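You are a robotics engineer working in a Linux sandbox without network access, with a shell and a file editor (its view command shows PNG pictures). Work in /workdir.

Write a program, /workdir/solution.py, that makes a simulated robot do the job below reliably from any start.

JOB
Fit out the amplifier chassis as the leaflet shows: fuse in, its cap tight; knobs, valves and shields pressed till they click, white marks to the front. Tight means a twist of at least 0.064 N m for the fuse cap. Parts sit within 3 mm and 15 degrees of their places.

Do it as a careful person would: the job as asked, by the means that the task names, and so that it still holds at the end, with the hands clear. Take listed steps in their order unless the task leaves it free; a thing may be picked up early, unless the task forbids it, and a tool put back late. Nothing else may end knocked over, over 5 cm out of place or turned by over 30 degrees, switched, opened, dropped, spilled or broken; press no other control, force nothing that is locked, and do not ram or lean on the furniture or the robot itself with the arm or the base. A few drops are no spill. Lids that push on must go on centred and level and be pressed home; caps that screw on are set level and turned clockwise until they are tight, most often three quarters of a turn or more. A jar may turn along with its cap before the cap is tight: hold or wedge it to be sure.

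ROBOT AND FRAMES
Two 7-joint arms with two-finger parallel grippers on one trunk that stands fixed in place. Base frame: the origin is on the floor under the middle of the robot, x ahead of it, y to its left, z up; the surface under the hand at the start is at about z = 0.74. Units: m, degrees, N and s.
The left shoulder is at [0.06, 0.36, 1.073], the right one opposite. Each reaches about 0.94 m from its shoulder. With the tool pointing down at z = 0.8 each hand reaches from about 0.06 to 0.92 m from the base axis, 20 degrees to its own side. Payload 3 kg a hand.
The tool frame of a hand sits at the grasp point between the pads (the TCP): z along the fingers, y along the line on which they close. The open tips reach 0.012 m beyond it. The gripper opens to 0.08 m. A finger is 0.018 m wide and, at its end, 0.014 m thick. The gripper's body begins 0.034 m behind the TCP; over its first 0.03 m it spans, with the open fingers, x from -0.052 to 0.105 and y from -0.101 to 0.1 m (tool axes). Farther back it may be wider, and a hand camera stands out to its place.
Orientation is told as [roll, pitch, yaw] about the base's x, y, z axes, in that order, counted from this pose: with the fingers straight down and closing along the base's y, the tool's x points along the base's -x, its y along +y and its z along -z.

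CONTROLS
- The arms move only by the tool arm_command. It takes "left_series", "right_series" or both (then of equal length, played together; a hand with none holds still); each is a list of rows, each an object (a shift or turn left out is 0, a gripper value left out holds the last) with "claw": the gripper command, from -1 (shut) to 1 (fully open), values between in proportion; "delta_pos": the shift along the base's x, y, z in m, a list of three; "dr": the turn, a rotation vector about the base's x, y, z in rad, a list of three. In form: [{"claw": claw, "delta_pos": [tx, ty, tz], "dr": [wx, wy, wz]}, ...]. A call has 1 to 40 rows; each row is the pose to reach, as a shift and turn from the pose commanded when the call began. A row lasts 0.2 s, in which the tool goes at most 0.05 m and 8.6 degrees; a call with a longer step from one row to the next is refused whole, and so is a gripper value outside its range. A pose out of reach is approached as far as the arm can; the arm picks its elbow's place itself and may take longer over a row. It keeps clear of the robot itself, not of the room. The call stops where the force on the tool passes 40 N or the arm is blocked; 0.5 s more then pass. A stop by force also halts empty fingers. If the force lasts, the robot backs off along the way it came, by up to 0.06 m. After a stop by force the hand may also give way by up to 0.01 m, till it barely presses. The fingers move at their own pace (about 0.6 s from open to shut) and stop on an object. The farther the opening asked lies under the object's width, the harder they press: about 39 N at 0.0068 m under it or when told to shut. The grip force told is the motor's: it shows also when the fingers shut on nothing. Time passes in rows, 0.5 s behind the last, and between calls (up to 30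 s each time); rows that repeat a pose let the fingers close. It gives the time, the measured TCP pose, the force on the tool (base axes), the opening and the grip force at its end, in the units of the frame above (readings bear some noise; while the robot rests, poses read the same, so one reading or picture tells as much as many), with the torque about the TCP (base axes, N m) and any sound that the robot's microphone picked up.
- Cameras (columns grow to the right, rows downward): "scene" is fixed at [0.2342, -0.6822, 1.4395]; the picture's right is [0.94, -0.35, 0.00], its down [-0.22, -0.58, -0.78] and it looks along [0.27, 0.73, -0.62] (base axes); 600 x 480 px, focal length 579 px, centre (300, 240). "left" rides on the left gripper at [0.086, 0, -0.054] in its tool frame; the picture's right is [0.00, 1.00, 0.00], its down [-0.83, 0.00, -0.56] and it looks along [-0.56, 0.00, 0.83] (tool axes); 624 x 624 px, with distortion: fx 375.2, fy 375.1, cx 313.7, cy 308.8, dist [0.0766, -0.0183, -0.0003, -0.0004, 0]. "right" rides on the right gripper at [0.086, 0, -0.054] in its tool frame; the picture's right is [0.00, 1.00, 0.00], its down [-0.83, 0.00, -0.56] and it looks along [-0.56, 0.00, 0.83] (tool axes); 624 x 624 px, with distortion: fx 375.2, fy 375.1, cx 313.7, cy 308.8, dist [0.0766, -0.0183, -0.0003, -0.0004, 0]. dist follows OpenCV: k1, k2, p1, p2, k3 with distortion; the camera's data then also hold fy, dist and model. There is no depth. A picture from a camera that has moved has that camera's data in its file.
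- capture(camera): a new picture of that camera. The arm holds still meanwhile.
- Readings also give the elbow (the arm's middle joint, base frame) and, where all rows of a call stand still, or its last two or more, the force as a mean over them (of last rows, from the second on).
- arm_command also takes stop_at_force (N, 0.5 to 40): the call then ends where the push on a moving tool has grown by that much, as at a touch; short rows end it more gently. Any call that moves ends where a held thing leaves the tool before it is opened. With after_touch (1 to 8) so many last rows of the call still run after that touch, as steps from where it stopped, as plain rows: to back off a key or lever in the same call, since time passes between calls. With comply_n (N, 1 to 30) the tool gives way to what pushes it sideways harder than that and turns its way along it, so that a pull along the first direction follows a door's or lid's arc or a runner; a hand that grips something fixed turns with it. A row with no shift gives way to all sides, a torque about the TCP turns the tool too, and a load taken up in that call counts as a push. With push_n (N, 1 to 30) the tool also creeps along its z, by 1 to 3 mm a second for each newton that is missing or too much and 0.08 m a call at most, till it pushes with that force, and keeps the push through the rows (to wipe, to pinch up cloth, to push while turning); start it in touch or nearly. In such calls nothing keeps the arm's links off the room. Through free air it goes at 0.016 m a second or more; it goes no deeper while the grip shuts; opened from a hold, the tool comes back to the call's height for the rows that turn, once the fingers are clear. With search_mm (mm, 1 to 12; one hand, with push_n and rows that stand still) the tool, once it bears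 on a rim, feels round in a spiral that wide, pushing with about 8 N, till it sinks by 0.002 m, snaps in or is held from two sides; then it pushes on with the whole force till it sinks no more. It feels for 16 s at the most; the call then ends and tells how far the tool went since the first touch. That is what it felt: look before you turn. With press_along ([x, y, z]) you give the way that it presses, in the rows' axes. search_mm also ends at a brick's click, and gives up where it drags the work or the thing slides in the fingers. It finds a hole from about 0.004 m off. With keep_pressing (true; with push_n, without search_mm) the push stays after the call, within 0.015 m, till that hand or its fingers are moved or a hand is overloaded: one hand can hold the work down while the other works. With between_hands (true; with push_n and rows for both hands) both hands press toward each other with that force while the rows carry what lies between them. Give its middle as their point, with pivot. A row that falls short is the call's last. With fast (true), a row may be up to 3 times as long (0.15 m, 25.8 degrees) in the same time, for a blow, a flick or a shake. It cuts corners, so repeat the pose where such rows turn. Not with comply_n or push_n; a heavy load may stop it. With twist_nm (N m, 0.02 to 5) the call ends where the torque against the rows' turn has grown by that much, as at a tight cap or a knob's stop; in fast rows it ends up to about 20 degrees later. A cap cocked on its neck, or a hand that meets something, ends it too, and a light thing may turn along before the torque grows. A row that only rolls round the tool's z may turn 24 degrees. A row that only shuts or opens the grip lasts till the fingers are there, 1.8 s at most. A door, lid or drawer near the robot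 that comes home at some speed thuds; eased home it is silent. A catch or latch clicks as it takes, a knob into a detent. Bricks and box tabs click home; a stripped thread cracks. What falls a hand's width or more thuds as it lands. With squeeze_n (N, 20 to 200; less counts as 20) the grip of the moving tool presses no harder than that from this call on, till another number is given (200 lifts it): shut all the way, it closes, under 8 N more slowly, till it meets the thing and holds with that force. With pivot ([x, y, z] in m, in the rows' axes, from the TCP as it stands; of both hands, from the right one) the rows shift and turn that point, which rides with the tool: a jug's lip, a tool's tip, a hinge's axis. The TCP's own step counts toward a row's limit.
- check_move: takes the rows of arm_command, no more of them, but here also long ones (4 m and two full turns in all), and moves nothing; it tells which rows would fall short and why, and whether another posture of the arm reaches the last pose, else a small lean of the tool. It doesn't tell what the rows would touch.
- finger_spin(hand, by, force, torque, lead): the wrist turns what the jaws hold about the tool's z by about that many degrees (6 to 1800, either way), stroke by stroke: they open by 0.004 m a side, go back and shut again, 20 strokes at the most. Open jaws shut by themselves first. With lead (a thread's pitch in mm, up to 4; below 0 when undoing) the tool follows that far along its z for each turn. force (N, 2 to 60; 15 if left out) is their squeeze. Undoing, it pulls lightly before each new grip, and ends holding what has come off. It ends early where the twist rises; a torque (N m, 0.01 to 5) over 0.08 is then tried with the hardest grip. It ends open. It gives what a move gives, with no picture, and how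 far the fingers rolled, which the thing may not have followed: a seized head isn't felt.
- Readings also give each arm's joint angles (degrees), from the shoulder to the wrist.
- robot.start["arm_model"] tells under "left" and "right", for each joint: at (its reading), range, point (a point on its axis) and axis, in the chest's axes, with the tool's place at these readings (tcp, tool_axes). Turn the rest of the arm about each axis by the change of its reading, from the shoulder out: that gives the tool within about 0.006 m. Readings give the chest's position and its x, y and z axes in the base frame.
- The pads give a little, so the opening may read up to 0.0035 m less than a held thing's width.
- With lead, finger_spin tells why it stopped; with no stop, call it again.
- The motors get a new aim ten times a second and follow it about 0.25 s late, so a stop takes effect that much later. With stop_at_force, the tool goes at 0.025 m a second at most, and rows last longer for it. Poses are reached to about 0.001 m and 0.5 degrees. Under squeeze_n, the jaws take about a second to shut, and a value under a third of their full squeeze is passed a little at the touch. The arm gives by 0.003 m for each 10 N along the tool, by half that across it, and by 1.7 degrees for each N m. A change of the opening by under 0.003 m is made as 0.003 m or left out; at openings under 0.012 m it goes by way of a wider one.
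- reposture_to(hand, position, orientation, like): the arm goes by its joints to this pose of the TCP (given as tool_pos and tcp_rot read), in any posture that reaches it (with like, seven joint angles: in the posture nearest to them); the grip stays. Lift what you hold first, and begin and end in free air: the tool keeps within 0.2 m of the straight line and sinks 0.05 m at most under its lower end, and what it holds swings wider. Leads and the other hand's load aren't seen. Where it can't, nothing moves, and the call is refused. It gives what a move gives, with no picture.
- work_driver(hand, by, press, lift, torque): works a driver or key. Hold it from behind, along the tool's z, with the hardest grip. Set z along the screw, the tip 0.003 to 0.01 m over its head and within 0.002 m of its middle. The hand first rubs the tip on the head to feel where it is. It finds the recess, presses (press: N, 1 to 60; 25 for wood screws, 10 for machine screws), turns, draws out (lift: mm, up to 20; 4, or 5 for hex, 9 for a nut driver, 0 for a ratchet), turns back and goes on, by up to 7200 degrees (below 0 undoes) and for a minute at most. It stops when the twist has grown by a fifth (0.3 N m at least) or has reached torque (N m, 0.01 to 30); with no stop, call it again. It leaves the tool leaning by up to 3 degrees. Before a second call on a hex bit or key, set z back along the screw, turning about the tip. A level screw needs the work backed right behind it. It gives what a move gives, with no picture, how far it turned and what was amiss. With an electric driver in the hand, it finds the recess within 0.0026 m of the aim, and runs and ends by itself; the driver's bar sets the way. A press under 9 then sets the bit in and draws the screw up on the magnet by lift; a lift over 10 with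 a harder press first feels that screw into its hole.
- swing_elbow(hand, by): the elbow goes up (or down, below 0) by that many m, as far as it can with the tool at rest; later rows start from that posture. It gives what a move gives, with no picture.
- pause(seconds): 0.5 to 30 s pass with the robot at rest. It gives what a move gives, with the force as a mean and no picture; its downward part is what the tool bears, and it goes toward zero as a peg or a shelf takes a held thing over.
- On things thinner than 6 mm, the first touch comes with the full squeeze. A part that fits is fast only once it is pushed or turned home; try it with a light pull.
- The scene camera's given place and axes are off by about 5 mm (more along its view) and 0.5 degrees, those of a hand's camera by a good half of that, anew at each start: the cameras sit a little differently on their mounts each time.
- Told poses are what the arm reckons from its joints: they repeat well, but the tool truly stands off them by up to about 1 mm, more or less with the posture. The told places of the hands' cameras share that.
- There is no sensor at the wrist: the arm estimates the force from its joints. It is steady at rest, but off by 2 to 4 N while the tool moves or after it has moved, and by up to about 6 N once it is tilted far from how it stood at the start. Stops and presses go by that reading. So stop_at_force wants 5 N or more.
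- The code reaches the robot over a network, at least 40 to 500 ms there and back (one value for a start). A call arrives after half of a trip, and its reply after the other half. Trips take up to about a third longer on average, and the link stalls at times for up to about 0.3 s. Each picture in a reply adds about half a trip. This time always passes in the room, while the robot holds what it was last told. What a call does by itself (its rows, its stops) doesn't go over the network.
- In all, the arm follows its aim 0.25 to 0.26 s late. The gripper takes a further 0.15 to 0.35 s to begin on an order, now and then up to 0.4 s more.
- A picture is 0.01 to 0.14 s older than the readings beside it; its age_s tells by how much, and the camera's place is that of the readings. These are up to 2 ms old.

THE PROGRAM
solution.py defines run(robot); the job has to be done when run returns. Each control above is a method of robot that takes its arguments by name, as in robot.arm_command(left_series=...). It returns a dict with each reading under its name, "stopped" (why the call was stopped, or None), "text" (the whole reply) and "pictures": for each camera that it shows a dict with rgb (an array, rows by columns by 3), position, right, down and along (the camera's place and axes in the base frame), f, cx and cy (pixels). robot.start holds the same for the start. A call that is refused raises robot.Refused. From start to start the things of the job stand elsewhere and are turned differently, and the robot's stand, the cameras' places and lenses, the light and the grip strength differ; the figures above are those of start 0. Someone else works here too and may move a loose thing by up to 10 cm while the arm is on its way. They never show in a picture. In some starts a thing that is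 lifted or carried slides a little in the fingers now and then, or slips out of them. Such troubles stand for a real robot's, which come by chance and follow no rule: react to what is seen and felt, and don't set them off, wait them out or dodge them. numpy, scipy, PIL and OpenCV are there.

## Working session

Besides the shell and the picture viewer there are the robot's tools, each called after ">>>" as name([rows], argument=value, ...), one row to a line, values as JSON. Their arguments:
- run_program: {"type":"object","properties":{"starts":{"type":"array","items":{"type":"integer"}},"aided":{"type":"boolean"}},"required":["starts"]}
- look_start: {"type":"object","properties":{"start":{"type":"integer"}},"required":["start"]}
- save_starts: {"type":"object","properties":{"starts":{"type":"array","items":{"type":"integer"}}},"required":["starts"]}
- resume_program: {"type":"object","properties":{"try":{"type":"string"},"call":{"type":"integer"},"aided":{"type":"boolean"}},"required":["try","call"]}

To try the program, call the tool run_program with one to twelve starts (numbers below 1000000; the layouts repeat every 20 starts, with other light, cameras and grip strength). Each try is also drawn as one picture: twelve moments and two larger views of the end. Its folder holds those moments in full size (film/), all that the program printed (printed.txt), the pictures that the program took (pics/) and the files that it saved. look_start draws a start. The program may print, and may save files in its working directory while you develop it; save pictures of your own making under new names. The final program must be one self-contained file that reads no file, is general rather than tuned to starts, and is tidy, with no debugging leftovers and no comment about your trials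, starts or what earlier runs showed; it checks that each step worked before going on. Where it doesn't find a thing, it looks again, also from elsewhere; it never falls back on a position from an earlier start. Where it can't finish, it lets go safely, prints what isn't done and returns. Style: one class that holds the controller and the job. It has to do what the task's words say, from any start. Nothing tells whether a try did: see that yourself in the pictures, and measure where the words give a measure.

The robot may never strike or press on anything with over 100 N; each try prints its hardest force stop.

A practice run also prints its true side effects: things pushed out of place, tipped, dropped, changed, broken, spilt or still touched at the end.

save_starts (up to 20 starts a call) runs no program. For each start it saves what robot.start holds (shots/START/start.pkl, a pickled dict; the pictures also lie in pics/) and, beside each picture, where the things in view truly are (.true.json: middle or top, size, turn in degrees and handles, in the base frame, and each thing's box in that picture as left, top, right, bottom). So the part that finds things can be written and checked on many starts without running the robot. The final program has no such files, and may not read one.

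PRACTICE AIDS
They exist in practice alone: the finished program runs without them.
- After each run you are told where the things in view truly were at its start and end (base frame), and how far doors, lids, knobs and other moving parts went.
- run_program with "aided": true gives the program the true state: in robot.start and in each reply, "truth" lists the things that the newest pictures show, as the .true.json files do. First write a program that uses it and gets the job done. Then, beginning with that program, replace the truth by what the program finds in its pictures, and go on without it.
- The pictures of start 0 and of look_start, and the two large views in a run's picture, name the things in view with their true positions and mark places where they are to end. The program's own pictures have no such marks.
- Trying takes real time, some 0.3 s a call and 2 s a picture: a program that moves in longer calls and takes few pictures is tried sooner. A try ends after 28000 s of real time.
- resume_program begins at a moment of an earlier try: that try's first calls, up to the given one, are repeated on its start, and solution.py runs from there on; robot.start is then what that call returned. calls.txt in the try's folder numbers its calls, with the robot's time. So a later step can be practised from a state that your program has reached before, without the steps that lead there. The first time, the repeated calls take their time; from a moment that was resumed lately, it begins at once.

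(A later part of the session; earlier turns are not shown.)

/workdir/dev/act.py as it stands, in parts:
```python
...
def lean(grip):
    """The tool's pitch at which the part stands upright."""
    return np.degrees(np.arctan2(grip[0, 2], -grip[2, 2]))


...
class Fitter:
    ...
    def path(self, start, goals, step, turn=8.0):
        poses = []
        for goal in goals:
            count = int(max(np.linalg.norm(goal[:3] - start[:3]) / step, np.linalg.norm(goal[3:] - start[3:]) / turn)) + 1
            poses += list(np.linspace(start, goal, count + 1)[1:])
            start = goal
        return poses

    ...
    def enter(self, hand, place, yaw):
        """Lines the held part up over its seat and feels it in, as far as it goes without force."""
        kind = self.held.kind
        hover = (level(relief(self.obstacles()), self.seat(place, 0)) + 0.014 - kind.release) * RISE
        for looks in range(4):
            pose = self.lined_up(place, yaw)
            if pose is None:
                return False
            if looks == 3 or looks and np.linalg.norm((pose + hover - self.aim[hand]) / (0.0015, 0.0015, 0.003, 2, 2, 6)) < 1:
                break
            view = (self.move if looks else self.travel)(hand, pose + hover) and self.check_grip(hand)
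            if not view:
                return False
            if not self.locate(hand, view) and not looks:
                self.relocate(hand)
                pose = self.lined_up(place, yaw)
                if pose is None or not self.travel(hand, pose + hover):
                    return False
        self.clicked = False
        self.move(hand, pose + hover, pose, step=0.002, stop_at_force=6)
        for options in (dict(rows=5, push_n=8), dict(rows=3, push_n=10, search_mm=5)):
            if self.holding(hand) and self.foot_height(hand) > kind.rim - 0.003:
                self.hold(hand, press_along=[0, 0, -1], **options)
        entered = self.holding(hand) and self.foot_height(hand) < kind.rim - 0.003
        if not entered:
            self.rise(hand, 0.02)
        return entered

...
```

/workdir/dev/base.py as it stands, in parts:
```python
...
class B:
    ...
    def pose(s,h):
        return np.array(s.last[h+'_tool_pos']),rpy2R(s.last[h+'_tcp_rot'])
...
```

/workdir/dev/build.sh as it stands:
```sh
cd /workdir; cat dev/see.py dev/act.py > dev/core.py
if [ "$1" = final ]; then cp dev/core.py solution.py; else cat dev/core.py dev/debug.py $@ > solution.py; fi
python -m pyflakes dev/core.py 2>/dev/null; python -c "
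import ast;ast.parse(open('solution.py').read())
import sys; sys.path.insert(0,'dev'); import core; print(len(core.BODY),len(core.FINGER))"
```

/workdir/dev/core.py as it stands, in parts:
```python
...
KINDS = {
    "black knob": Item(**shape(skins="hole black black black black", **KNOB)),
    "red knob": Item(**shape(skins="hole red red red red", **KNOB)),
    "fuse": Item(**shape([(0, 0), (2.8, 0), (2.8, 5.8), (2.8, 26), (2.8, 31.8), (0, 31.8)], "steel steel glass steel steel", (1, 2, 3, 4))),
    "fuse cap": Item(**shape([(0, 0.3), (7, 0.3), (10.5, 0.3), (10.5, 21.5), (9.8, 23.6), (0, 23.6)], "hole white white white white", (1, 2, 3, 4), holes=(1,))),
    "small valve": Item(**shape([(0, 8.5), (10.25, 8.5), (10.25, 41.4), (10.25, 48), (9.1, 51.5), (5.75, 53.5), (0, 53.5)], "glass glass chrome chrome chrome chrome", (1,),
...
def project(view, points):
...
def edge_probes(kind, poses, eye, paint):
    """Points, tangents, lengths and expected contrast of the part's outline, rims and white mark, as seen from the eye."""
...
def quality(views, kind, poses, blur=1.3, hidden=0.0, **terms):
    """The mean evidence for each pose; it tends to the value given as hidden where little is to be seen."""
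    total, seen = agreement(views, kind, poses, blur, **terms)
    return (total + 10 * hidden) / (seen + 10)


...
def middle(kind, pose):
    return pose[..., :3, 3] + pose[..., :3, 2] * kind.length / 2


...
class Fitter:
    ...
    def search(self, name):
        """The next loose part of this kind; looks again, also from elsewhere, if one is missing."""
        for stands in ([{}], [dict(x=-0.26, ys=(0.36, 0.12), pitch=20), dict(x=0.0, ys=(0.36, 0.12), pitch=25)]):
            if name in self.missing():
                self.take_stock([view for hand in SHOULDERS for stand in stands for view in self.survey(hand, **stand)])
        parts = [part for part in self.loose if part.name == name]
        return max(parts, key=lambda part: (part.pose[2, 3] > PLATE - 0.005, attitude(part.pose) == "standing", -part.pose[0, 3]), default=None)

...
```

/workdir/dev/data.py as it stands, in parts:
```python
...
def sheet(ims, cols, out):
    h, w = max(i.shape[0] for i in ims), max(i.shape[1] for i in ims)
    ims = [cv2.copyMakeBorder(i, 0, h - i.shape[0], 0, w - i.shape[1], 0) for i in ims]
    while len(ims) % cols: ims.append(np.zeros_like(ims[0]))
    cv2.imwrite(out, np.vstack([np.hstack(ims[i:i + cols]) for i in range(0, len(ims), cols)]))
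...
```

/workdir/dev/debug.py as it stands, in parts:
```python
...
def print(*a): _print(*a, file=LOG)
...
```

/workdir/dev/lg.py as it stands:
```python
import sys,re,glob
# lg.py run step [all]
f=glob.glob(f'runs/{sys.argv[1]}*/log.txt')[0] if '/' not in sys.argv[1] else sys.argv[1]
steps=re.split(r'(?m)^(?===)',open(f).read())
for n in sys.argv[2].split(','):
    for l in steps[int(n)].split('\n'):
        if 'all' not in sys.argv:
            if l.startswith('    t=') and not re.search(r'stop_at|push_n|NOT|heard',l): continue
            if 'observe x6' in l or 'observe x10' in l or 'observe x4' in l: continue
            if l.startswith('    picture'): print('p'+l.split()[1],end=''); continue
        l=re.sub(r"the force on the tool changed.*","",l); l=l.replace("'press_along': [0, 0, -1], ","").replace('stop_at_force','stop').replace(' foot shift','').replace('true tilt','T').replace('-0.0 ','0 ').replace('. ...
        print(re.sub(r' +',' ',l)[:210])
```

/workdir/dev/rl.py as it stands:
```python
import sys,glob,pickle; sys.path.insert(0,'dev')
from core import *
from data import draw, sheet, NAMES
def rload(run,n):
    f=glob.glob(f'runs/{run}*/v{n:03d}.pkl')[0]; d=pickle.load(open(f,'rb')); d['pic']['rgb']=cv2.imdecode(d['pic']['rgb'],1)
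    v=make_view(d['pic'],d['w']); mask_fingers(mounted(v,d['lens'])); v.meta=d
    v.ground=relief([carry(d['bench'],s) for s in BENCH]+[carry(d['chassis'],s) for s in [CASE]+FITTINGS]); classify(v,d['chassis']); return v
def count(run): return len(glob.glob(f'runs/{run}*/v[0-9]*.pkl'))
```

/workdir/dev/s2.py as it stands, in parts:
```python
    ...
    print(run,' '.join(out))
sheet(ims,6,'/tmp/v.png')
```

```bash
cd /workdir && grep -n "ticks.*\[.*\].*\[" runs/036_start262/log.txt | cut -c1-150; python dev/lg.py 036_start262 7 | cut -c1-170 | sed -n 3,24p; grep -h "ticks.*\[.*\].*\[" runs/03[456]_*/log.txt | awk '{print $2}' | sort -n | tr '\n' ' '
```

```text
12:   ticks 36 shift [-4.98  7.16] yaw -0.05 [ 1.95  0.46  6.81 -2.63  3.92  1.22]
24:   ticks 30 shift [-4.86 -3.87] yaw 0.06 [-1.41 -3.4   6.13 -8.79  0.61 -0.52]
p53 observe x1 q 0.93 small valve rel [-130.3 224.6 778.8] tilt 0 mark -179 | err [-1.2 -0. -0.2] T 0 mark -180
p54 observe x1 q 0.87 small valve rel [-130.6 224. 778.8] tilt 0 mark -178 | err [-1.5 -0.6 -0.2] T 0 mark -180
 observe x2 q 0.88 small valve rel [-130.5 224.1 778.7] tilt 0 mark -179 | err [-1.4 -0.5 -0.3] T 0 mark -180
 t=378.3 r n5 [558.8 145.2 796.6 | 0 -5 50.0] err [0.6 -0.6 -0.3 | 0.1 -0.1 -0.3] F [2.6, -1.1, -0.8] Tz -0.09 w 0.0346 {'stop': 10} 
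p55 took lens -0.00 lean -5.1 small valve rel [-130.6 223.4 779. ] tilt 0.4 mark -178 | err [-2.5 -1.2 0. ] T 0 mark -180
p56 track q 0.55 [-0.09 0. 0.01] lean -5.1->-5.1 spin 0.5 small valve rel [ -5.6 -0.6 850.5] tilt 0.4 mark 179 | err [-1.4 -1.2 -0.5] T 0 mark 178
 ticks 8 shift [-0.34 -0.47] yaw 0.04 
 t=385.7 r n11 [683.6 -79.3 848.1 | 0 -5.1 48.6] err [0.1 -0.8 3.9 | 0.1 -0.2 -0.3] F [2.9, -2.1, 0.6] Tz 0.02 w 0.0198 {'stop': 6} ["stopped in row 11 (right hand): 
 t=387.3 r n5 [683.7 -80.1 852 | 0.1 -5.3 48.3] err [0.1 0.1 0 | 0 0 0.1] F [-0.4, -3.6, 8.0] Tz 0.02 w 0.0198 {'push_n': 8} 
 t=404.1 r n3 [683.8 -80 852 | 0.1 -5.3 48.4] err [1.7 0.1 -4.5 | 0.6 -1 0.0] F [-1.0, 7.5, 7.9] Tz -0.03 w 0.02 {'push_n': 10, 'search_mm': 5} ['the right tool went sinc
 entered True foot 803.4
 t=407.8 r n3 [685.3 -79.7 887.9 | 0.7 -6.3 48.4] err [1.4 -4.9 -4.7 | -0.4 0.6 -0.5] F [2.8, -1.6, -2.1] Tz -0.03 w 0.0278 NOT
p57 ticks 9 shift [0.48 0.44] yaw 0.04 
 seated False q 0.51 dz 5.7 small valve rel [ -6. 0. 836.5] tilt 0 mark 170 | err [-0.6 0.4 5.5] T 0 mark 174
 plan 1.3s small valve rel [ -6. 0. 836.5] tilt 0 mark 170 | err [-0.6 0.4 5.5] T 0 mark 174 right cost 0.1 standing final True [683.4 -79.6 854.7 | 0 0 0.0] -> [683.4 -7
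p58 observe x1 q 0.91 small valve rel [ -8.9 -0.4 836.5] tilt 0 mark 175 | err [-3.5 0.1 5.5] T 0 mark 174
p59 observe x1 q 0.79 small valve rel [-10.5 0.8 836.5] tilt 0 mark -180 | err [-5.2 1.2 5.5] T 0 mark 174
 observe x2 q 0.83 small valve rel [ -9.3 -0.4 836.5] tilt 0 mark 174 | err [-3.9 0.1 5.5] T 0 mark 174
 t=417.2 r n5 [680.5 -79.4 854.5 | 0 0 0.0] err [-0.2 0.3 0 | 0.3 0.1 0.3] F [2.1, -1.3, -1.6] Tz 0.03 w 0.0338 {'stop': 10} 
p60 took lens 0.02 lean 0.1 small valve rel [-11.7 -0.1 836.4] tilt 0.5 mark 174 | err [-6.3 0.4 5.4] T 0 mark 174
p61 track q 0.45 [-5.65 -0. 4.2 ] lean 0.1->7.4 spin -0.2 small valve rel [ -3.8 -0.3 847.1] tilt 7 mark -180 | err [-4.5 0.2 1.1] T 0 mark -180
 ticks 6 shift [-0.45 -0.18] yaw 0.03 
29 29 29 29 29 30 30 30 30 30 30 30 30 30 30 31 31 31 31 32 34 34 34 34 34 34 35 35 35 36 36 36 36 36 36 36 36 36 37 38 
```

```bash
cd /workdir && cat > dev/te.py <<'E'
import glob,re,sys,numpy as np
# per run and hand: error of 'took' poses (standing parts)
for f in sorted(glob.glob(f'runs/{sys.argv[1]}*/log.txt')):
    hand=None; E={'l':[],'r':[]}; cal=[]
    for l in open(f):
        m=re.match(r'    t=[\d.]+ ([lr]) ',l)
        if m: hand=m.group(1)
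        if re.search(r'ticks.*\[.*\].*\[',l): cal.append(int(l.split()[1]))
        if l.startswith('   took') and 'err' in l: E[hand].append([float(x) for x in re.search(r'err \[(.*?)\]',l).group(1).split()])
    print(f[5:17],cal,*[f"{h} n{len(e)} mean {np.mean(e,0)[:2].round(1)} max {np.abs(e).max(0)[:2].round(1)}" for h,e in E.items() if e])
E
python dev/te.py '03[456]'
```

```text
034_start245 [36, 31] l n11 mean [ 0.6 -1. ] max [2.3 1.5] r n4 mean [-0.2 -0.5] max [0.7 1. ]
034_start246 [36, 30] l n11 mean [ 0.7 -1.1] max [1.5 1.5] r n6 mean [-0.6  0.2] max [1.2 1.3]
034_start247 [36, 29] l n10 mean [1.5 0.9] max [2.6 1.3] r n6 mean [ 0.9 -0. ] max [1.5 0.8]
034_start248 [34, 29] l n13 mean [-0.5  0.5] max [1.7 1.1] r n3 mean [0.3 0.8] max [1.1 1.4]
034_start249 [34, 31] l n8 mean [-0.1 -0.4] max [1. 1.] r n8 mean [-0.3  0.4] max [1. 1.]
034_start251 [38, 30] l n12 mean [-0.4 -0.6] max [0.9 1.1] r n5 mean [-0.2  1. ] max [0.7 1.7]
035_start250 [34, 30] l n12 mean [0.7 0.7] max [1.6 1.1] r n5 mean [ 0.4 -0.5] max [0.7 1.4]
035_start252 [36, 30] l n10 mean [-0.4  1. ] max [1.  1.4] r n5 mean [0.2 1.1] max [0.8 1.5]
035_start253 [36, 30] l n14 mean [-0.9  0. ] max [1.8 1. ] r n1 mean [ 0.3 -0.3] max [0.3 0.3]
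035_start254 [36, 30] l n9 mean [-0.5 -0.2] max [1.7 0.6] r n3 mean [-0.6  1. ] max [1.6 1.4]
035_start255 [34, 29] l n8 mean [ 0.9 -0.6] max [1.9 1.2] r n7 mean [-0.2  0.2] max [1.4 0.5]
035_start256 [35, 32] l n10 mean [-0.5  0.2] max [1.1 0.6] r n8 mean [0.9 0.8] max [2.2 2.3]
036_start254 [37, 30] l n10 mean [-0.5  0.1] max [1.2 0.7] r n6 mean [-0.   1.1] max [0.5 1.4]
036_start257 [36, 30] l n12 mean [ 0.4 -1. ] max [1.3 1.4] r n4 mean [-0.7 -0.7] max [0.9 1.1]
036_start258 [34, 29] l n9 mean [-0.7 -1.7] max [1.6 2.6] r n6 mean [-0.6  0.4] max [1.6 1.4]
036_start259 [35, 29] l n14 mean [-0.6 -0.7] max [1.7 1.7] r n1 mean [-0.5 -0.1] max [0.5 0.1]
036_start260 [36, 30] l n13 mean [0.2 0.3] max [1.8 1.2] r n4 mean [0.6 0.8] max [1.4 1.7]
036_start261 [35, 31] l n15 mean [ 1.  -0.6] max [4.  2.4] r n5 mean [0.1 0.6] max [0.9 1. ]
036_start262 [36, 30] l n7 mean [ 1.6 -0.7] max [2.4 1.4] r n10 mean [-2.  -0.1] max [6.3 1.2]
036_start263 [34, 31] l n15 mean [-0.1 -0.3] max [0.6 1.4] r n1 mean [-1.2  0.7] max [1.2 0.7]
```

```bash
cd /workdir && for f in runs/036_start262 runs/035_start250 runs/034_start246 runs/031_start223 runs/036_start260 runs/036_start259; do grep -A4 "w 0.0\(19[5-9]\|2\) .*search_mm" $f/log.txt | grep -B1 -A3 "entered True foot 80" | grep "t=" | head -4 | cut -c1-135 | sed 's/\.0 / /g'; echo; done
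```

```text
    t=404.1 r n3 [683.8 -80 852 | 0.1 -5.3 48.4] err [1.7 0.1 -4.5 | 0.6 -1 0.0] F [-1.0, 7.5, 7.9] Tz -0.03 w 0.02  {'press_alon
    t=406.6 r n1 [685.5 -79.9 847.5 | 0.7 -6.3 48.4] err [-0.2 0.2 0.4 | 0 0 0.0] F [3.8, -0.3, -1.0] Tz -0.03 w 0.0278 0.0281   
    t=407.8 r n3 [685.3 -79.7 887.9 | 0.7 -6.3 48.4] err [1.4 -4.9 -4.7 | -0.4 0.6 -0.5] F [2.8, -1.6, -2.1] Tz -0.03 w 0.0278    NOT
    t=408.6 r n1 [685.3 -79.7 887.9 | 0.7 -6.3 48.4] err [0.4 0 0.2 | -0.1 0 0.0] F [2.9, -1.3, -2.0] Tz -0.05 w 0.0278    

    t=399.6 l n3 [584.7 19.5 853.7 | 0.1 0.3 -0.2] err [-4.7 2 -4.6 | -1.9 -1.2 -1.5] F [9.3, -6.1, 7.2] Tz 0.08 w 0.0197  {'press_al
    t=401.8 l n1 [580 21.5 849.1 | -1.8 -0.9 -1.7] err [0 0 0.3 | 0 0.2 0.0] F [0.9, 0.8, -0.6] Tz 0.06 w 0.0278 0.0281   
    t=403.1 l n3 [580 21.5 889.4 | -1.8 -0.7 -1.7] err [-3.8 2.8 -5.3 | 0.6 0.9 0.0] F [2.6, 0.8, -0.7] Tz -0.08 w 0.0278    NOT
    t=404 l n1 [580 21.5 889.4 | -1.8 -0.7 -1.7] err [-0.1 0.5 0.1 | 0 0 0.0] F [1.8, 2.0, -0.7] Tz 0.07 w 0.0278    

    t=553 l n3 [584.8 129.8 854.6 | 0.2 0.5 -14.4] err [-4.8 -0.4 -5.7 | 0.5 -1.1 -0.7] F [9.4, 3.6, 8.7] Tz 0.05 w 0.0199  {'press_a
    t=555.7 l n1 [580 129.4 848.9 | 0.7 -0.6 -15.1] err [0.5 0.3 0.8 | 0 0.1 0.0] F [0.5, -0.3, 0.5] Tz -0.06 w 0.028 0.0281   
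    t=557.2 l n3 [580.5 129.7 889.7 | 0.7 -0.5 -15.1] err [-4.6 -1.2 -4.4 | -0.5 0.9 0.0] F [-1.0, -0.4, 0.0] Tz -0.12 w 0.028    NOT
    t=558.3 l n1 [580.5 129.7 889.7 | 0.7 -0.5 -15.1] err [0.7 -0.4 0.2 | 0 -0.1 0.0] F [-1.5, 0.0, -0.3] Tz -0.19 w 0.028    

    t=151.6 l n3 [535.3 64.4 836.1 | -0.3 0.5 19.8] err [0 0.3 -9.2 | -0.3 -0.4 0.0] F [-0.4, 0.2, 1.5] Tz 0.16 w 0.02  {'press_along
    t=152.8 l n1 [535.3 64.7 826.9 | -0.6 0.1 19.8] err [0 0 -0.1 | 0 0 0.0] F [0.1, 0.1, -1.2] Tz 0.18 w 0.0292 0.0291   
    t=153.7 l n2 [535.3 64.7 866.8 | -0.6 0.1 19.8] err [-0.2 0.3 -0.7 | 0 0 0.0] F [-0.5, -0.5, 0.1] Tz 0.23 w 0.0292    
    t=377.7 l n3 [585.4 119.3 854.2 | 0.1 0.6 -0.2] err [-4.7 -0.8 -5.9 | 0.2 -1.4 -1.2] F [7.9, 5.5, 4.0] Tz 0.05 w 0.02  {'press_alon

    t=374.2 l n3 [584.8 70.2 853.1 | -0.1 0.6 1.3] err [0.4 -2.1 -4 | 1.3 -1.8 0.2] F [-0.5, 2.2, 1.6] Tz 0.15 w 0.02  {'press_along'
    t=375.7 l n1 [585.2 68.1 849.1 | 1.2 -1.2 1.5] err [0.4 -0.8 -0.2 | 0 -0 0.1] F [0.0, 1.6, 0.0] Tz 0.19 w 0.0278 0.0281   
    t=376.7 l n2 [585.6 67.3 888.9 | 1.2 -1.2 1.6] err [0.4 -0.5 -0.2 | 0 0 0.0] F [0.2, 0.8, 0.8] Tz 0 w 0.0278    

    t=425.9 l n3 [632.8 175.2 854 | -0.1 -0.5 32.0] err [2.8 -0.8 -3.5 | 1.6 0.6 0.3] F [-1.1, -2.9, 1.0] Tz 0.11 w 0.0199  {'press_a
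    t=428.1 l n1 [635.6 174.4 850.5 | 1.5 0.1 32.3] err [0.4 -1.1 -1 | 0 0 0.0] F [1.7, -1.4, -0.9] Tz 0.12 w 0.0278 0.0281   
    t=429.4 l n2 [636 173.3 889.5 | 1.5 0.1 32.3] err [1.1 -1.2 -1.3 | 0 0 0.0] F [1.2, -1.4, 0.1] Tz 0.19 w 0.0278    
```

```bash
cd /workdir && grep -n " 38[0-3]\.[0-9] s" runs/035_start250/calls.txt; cat > solution.py <<'E'
import numpy as np
def run(robot):
    h = "left"
    def show(tag, r):
        print(tag, r["time_s"], np.round(np.array(r[h + "_tool_pos"]) * 1000, 1), r[h + "_tcp_rot"], r[h + "_wrist_force"], (r["stopped"] or "")[:30])
    def go(tag, rows, **o):
        r = robot.arm_command(left_series=rows, **o); show(tag, r); return r
    show("start", robot.start)
    for n in (8, 10, 12, 14, 16):
        r = go(f"push {n}", [{"delta_pos": [0, 0, 0]}] * 4, push_n=n, press_along=[0, 0, -1])
        if r[h + "_tool_pos"][2] < 0.851: break
E
```

```text
224:224 381.1 s arm_command
225:225 382.8 s arm_command
```

>>> resume_program(try="035_start250", call=224)

```text
start 250: the program ran to its end; ended at 386 s after 3 calls; force stops 0; side effects: chassis small0 is still touched; picture: runs/037_start250/film.png
truly, at the start (base frame, m): black pointer knob middle [0.45, 0.11, 0.757], turned -90.0 degrees; black pointer knob middle [0.45, -0.06, 0.757], turned -55.0 degrees; black pointer knob middle [0.45, 0.053, 0.757], turned -120.0 degrees; red pointer knob middle [0.45, -0.004, 0.757], turned -80.0 degrees; small valve middle [0.46, 0.245, 0.779], turned -90.0 degrees; valve shield middle [0.46, 0.32, 0.779], turned -90.0 degrees; small valve middle [0.52, 0.245, 0.779], turned -120.0 degrees; valve shield middle [0.52, 0.32, 0.779], turned -90.0 degrees; small valve middle [0.58, 0.245, 0.779],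 turned -75.0 degrees; valve shield middle [0.58, 0.32, 0.779], turned -90.0 degrees; power valve middle [0.605, -0.208, 0.8], turned -70.0 degrees; power valve middle [0.535, -0.208, 0.8], turned -90.0 degrees; rectifier valve middle [0.465, -0.208, 0.792], turned -125.0 degrees; fuse cap middle [0.575, -0.347, 0.75], turned -7.0 degrees; amplifier chassis middle [0.59, 0.02, 0.806], turned -90.0 degrees; leaflet middle [0.864, -0.049, 0.873], turned -84.0 degrees
truly, at the end (base frame, m): black pointer knob middle [0.535, 0.02, 0.813], turned -90.0 degrees; black pointer knob middle [0.535, 0.13, 0.813], turned -90.0 degrees; black pointer knob middle [0.535, 0.075, 0.813], turned -90.0 degrees; small valve middle [0.585, 0.02, 0.831], turned -90.0 degrees; valve shield middle [0.46, 0.32, 0.779], turned -90.0 degrees; small valve middle [0.52, 0.245, 0.779], turned -120.0 degrees; valve shield middle [0.52, 0.32, 0.779], turned -90.0 degrees; small valve middle [0.58, 0.245, 0.779], turned -75.0 degrees; valve shield middle [0.58, 0.32, 0.779], turned -90.0 degrees; power valve middle [0.605, -0.208, 0.8], turned -70.0 degrees; power valve middle [0.535, -0.208, 0.8], turned -90.0 degrees; rectifier valve middle [0.465, -0.208, 0.792], turned -125.0 degrees; amplifier chassis middle [0.59, 0.02, 0.806], turned -90.0 degrees; brown parts board middle [0.55, 0.02, 0.752], turned -90.0 degrees; leaflet middle [0.864, -0.049, 0.873], turned -84.0 degrees
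start 381.1 [584.6  19.8 853.5] [0.1, 0.2, -0.1] [1.6, 1.1, 1.2] stopped in row 11 (left hand):
push 8 382.6 [584.8  19.8 853.5] [0.1, 0.3, -0.2] [-2.1, 2.0, 7.7] 
push 10 384.1 [584.6  19.7 853.4] [0.2, 0.2, -0.1] [-1.5, 2.9, 9.3] 
push 12 385.6 [584.9  19.8 849.9] [0.1, 0.1, -0.1] [-1.5, 1.1, 9.8]
```

```bash
cd /workdir && python - <<'E'
s=open('dev/act.py').read()
old="""        for options in (dict(rows=5, push_n=8), dict(rows=3, push_n=10, search_mm=5)):
"""
new="""        for options in (dict(rows=5, push_n=14 if self.held.name == "small valve" else 8), dict(rows=3, push_n=10, search_mm=5)):
"""
assert old in s; s=s.replace(old,new); open('dev/act.py','w').write(s)
E
sh dev/build.sh; grep -n "def draw" -A14 dev/data.py | head -24; cat > /tmp/b.py <<'E'
import sys; sys.path.insert(0,'dev')
from rl import *
run='036_start262'; kind=KINDS['fuse cap']; ims=[]
for n,g in ((47,48),(48,48),(48,49),(49,49)):
    v=rload(run,n); grip=rload(run,g).meta['grip']; pose=v.tool@grip
    print(n,g,round(lean(grip),1),quality([v],kind,pose[None],1,faces=False))
    c=project(v,middle(kind,pose)[None])[0]; h=75; s=150/h; M=np.array([[s,0,-(c[0]-h)*s],[0,s,-(c[1]-h)*s]],np.float32)
    im=cv2.warpAffine(v.rgb,M,(300,300),flags=cv2.INTER_CUBIC).clip(0,255).astype(np.uint8)
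    P,_,L,_=edge_probes(kind,pose[None],v.eye,False)
    for p in project(v,P[0][L[0]>0]): cv2.circle(im,tuple((M@np.r_[p,1]).round().astype(int)),1,(255,0,0),-1)
    ims.append(im[::-1,::-1,::-1].copy())
sheet(ims,4,'/tmp/v.png')
E
python /tmp/b.py
```

```text
1125 168
23:def draw(view, kind, pose, scale=3, size=None, text=''):
24-    p,t,w,sg=edge_probes(kind,pose[None],view.eye,True); px=project(view,p[0])
25-    c = (px.min(0) + px.max(0)) / 2
26-    if size is None: size = np.minimum(px.max(0) - px.min(0) + 24,400).astype(int)
27-    o = (c - np.array(size) / 2)
28-    M = np.array([[scale, 0, -o[0] * scale], [0, scale, -o[1] * scale]], np.float32)
29-    im = cv2.warpAffine((view.rgb / 255.) ** 0.7 * 255 * (0.6 + 0.4 * view.free[..., None]), M, (int(size[0] * scale), int(size[1] * scale)), flags=cv2.INTER_CUBIC).clip(0, 255).astype(np.uint8)
30-    for p, ww, s in zip(px, w[0], sg[0]):
31-        if ww > 1e-4: cv2.circle(im, tuple(((p - o) * scale * 16).astype(int)), 16, (255, 0, 255) if s else (0, 255, 0), -1, cv2.LINE_AA, 4)
32-    im=im[::-1, ::-1, ::-1].copy(); cv2.putText(im,text,(3,12),0,0.4,(0,255,255),1); return im
33-def tpose(t): return upright((*t['centre'][:2],t['foot_top_z'][0]),t['yaw']-90)
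47 48 -20.3 [0.47]
48 48 -20.3 [0.99]
48 49 -26.9 [1.33]
49 49 -26.9 [1.22]
```

View /tmp/v.png

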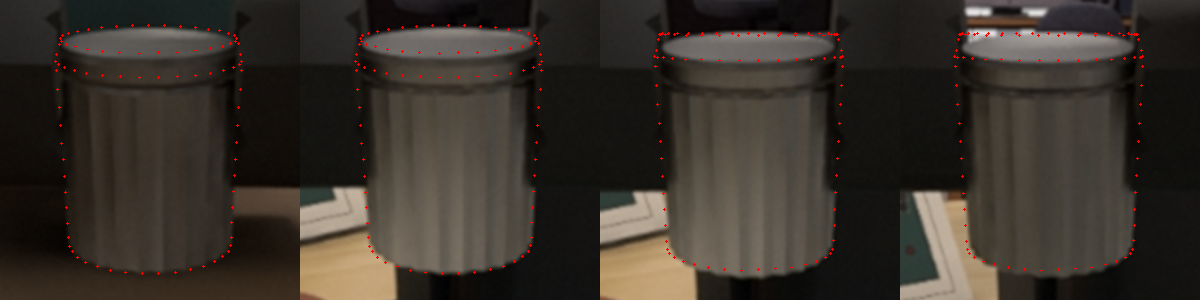

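```bash
cd /workdir && python - <<'E'
import glob,re
for f in sorted(glob.glob('runs/0[23]*/log.txt')):
    if f[5:8]<'024': continue
    n=None
    for l in open(f):
        if l.startswith('    picture'): n=l.split()[1]
        m=re.search(r'track q ([-\d.]+) foot shift \[(.*?)\] lean ([-\d.]+)->([-\d.]+) spin \S+ (.*?) rel .* tilt ([\d.]+) .*err \[(.*?)\] true tilt (\d+)',l)
        if m and abs(float(m[3])-float(m[4]))>2: print(f[5:17],n,m[5],'q',m[1],'shift',' '.join(m[2].split()),'lean',m[3],m[4],'tilt',m[6],'true',m[8],'err',' '.join(m[7].split()))
E
```

```text
024_start160 101 power valve q 0.67 shift -24.19 -0. -2.2 lean -0.2 15.4 tilt 15.7 true 0 err 10.8 -0.9 -0.1
024_start176 98 power valve q 0.99 shift 4.59 -0. -0.76 lean 0.2 -2.3 tilt 2.7 true 1 err -0.5 -1.3 0.3
028_start191 44 fuse cap q 0.84 shift -1.95 -0. 0.8 lean -45.2 -40.7 tilt 1.6 true 2 err 2.2 -0.5 0.4
030_start206 42 fuse cap q 1.21 shift -1.02 -0. -0.01 lean -45.2 -42.4 tilt 1.4 true 4 err 1.2 -0.7 1.
030_start206 48 fuse cap q 1.45 shift 1.78 -0. -0.1 lean -0.0 -5.5 tilt 5.6 true 5 err 0.5 1.3 0.2
032_start232 107 fuse cap q 1.54 shift -2.28 -0. -4.53 lean 40.9 54.5 tilt 13.9 true 2 err 0.8 -3.2 0.4
032_start232 156 shield q 1.37 shift 2.38 0. -1.57 lean -0.1 -2.5 tilt 2.8 true 3 err 0.4 0.5 0.6
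032_start232 158 shield q 1.26 shift 2.05 0. -0.17 lean -2.5 -5.7 tilt 3.3 true 3 err 1.4 -0.2 -0.3
032_start232 173 shield q 1.41 shift 2.36 0. -1.39 lean 0.0 -2.1 tilt 2.2 true 2 err 1.3 0.3 0.1
032_start232 183 shield q 1.29 shift 1.84 0. -0.1 lean -1.8 -4.0 tilt 2.5 true 2 err 0.6 0.4 -0.3
032_start232 185 shield q 1.04 shift 4.09 0. -0.44 lean -4.0 -8.4 tilt 4.7 true 5 err 1.5 -0.1 -0.5
032_start232 190 shield q 1.37 shift 3.02 -0. -1.43 lean 0.0 -3.0 tilt 3.2 true 3 err 1.2 0.6 0.
032_start232 193 shield q 1.12 shift 2.45 0. -0.22 lean -4.2 -6.4 tilt 2.3 true 2 err 0.9 0.7 -0.4
032_start232 200 shield q 1.24 shift 2.35 0. -0.12 lean -2.1 -4.2 tilt 2.3 true 2 err 1.4 0.7 -0.3
032_start232 205 shield q 1.30 shift 1.89 0. -0.11 lean 0.0 -3.5 tilt 3.7 true 3 err 2.2 0.3 -0.6
032_start232 214 shield q 1.26 shift 0.82 -0. -0.04 lean -0.2 -2.3 tilt 2.1 true 1 err 1.3 -1.6 -0.5
032_start232 223 shield q 1.26 shift 2.14 -0. -1.34 lean -0.5 -2.7 tilt 2.0 true 2 err 0.5 0.1 -0.1
032_start232 231 shield q 1.26 shift 3.34 -0. -1.53 lean -0.0 -3.4 tilt 3.4 true 3 err 1.5 0.2 -0.4
032_start232 234 shield q 1.09 shift 2.17 0. -0.17 lean -3.4 -5.7 tilt 2.5 true 2 err 2. 0.3 -0.5
032_start232 282 power valve q 0.74 shift 2.27 -0. 2.41 lean 47.7 45.6 tilt 0.9 true 0 err 0.2 0.5 -1.4
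033_start232 62 fuse q 1.65 shift -10.04 0. 3.15 lean 49.0 55.0 tilt 5.7 true 179 err -0.1 -1.6 -11.2
034_start246 39 fuse cap q 0.98 shift -1.4 -0. 0.29 lean -45.6 -42.7 tilt 1.7 true 3 err 0.7 -0.5 0.9
034_start251 39 fuse cap q 0.95 shift -5.39 0. 1.57 lean -45.0 -31.9 tilt 12.5 true 2 err 3.3 0.4 2.6
036_start262 48 fuse cap q 1.47 shift 2.27 -0. -1.79 lean -20.3 -26.9 tilt 6.8 true 0 err -4.5 1.4 1.5
036_start262 61 small valve q 0.45 shift -5.65 -0. 4.2 lean 0.1 7.4 tilt 7.0 true 0 err -4.5 0.2 1.1
```

```bash
cd /workdir; ls; ls dev; wc -l dev/see.py dev/act.py dev/debug.py; cat dev/build.sh
```

```text
dev
pics
runs
shots
solution.py
start0
truth_all.py
act.py
act_014.py
act_024.py
act_028.py
act_030.py
act_034.py
aided1.py
ba0.pkl
ba1.pkl
ba2.pkl
base.py
build.sh
c1.py
c2.py
c3.py
c4.py
cal.pkl
cal13.pkl
cam.py
core.py
cr.py
crop.py
d1.py
d2.py
data.py
debug.py
dim_cap.pkl
dim_fuse.pkl
dim_knob.pkl
dim_power.pkl
dim_rect.pkl
dim_shield.pkl
dim_small.pkl
dims.py
drops.py
em.py
en.py
fit.py
h1.py
h2.py
held.pkl
k1.py
kn.py
lg.py
ly.py
m1.py
mc.py
mkheld.py
model.py
mont.py
p1.py
p2.py
p3.py
rl.py
s1.py
s2.py
see.py
see_014.py
see_024.py
see_028.py
see_030.py
see_034.py
slides.py
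sm.py
sol_014.py
st.py
t1.py
t2.py
t3.py
t4.py
t5.py
t6.py
t7.py
t8.py
te.py
v.py
v1.py
v2.py
v3.py
v4.py
v5.py
v6.py
vis.py
x1.py
x2.py
y1.py
  530 dev/see.py
  719 dev/act.py
  135 dev/debug.py
 1384 total
cd /workdir; cat dev/see.py dev/act.py > dev/core.py
if [ "$1" = final ]; then cp dev/core.py solution.py; else cat dev/core.py dev/debug.py $@ > solution.py; fi
python -m pyflakes dev/core.py 2>/dev/null; python -c "
import ast;ast.parse(open('solution.py').read())
import sys; sys.path.insert(0,'dev'); import core; print(len(core.BODY),len(core.FINGER))"
```

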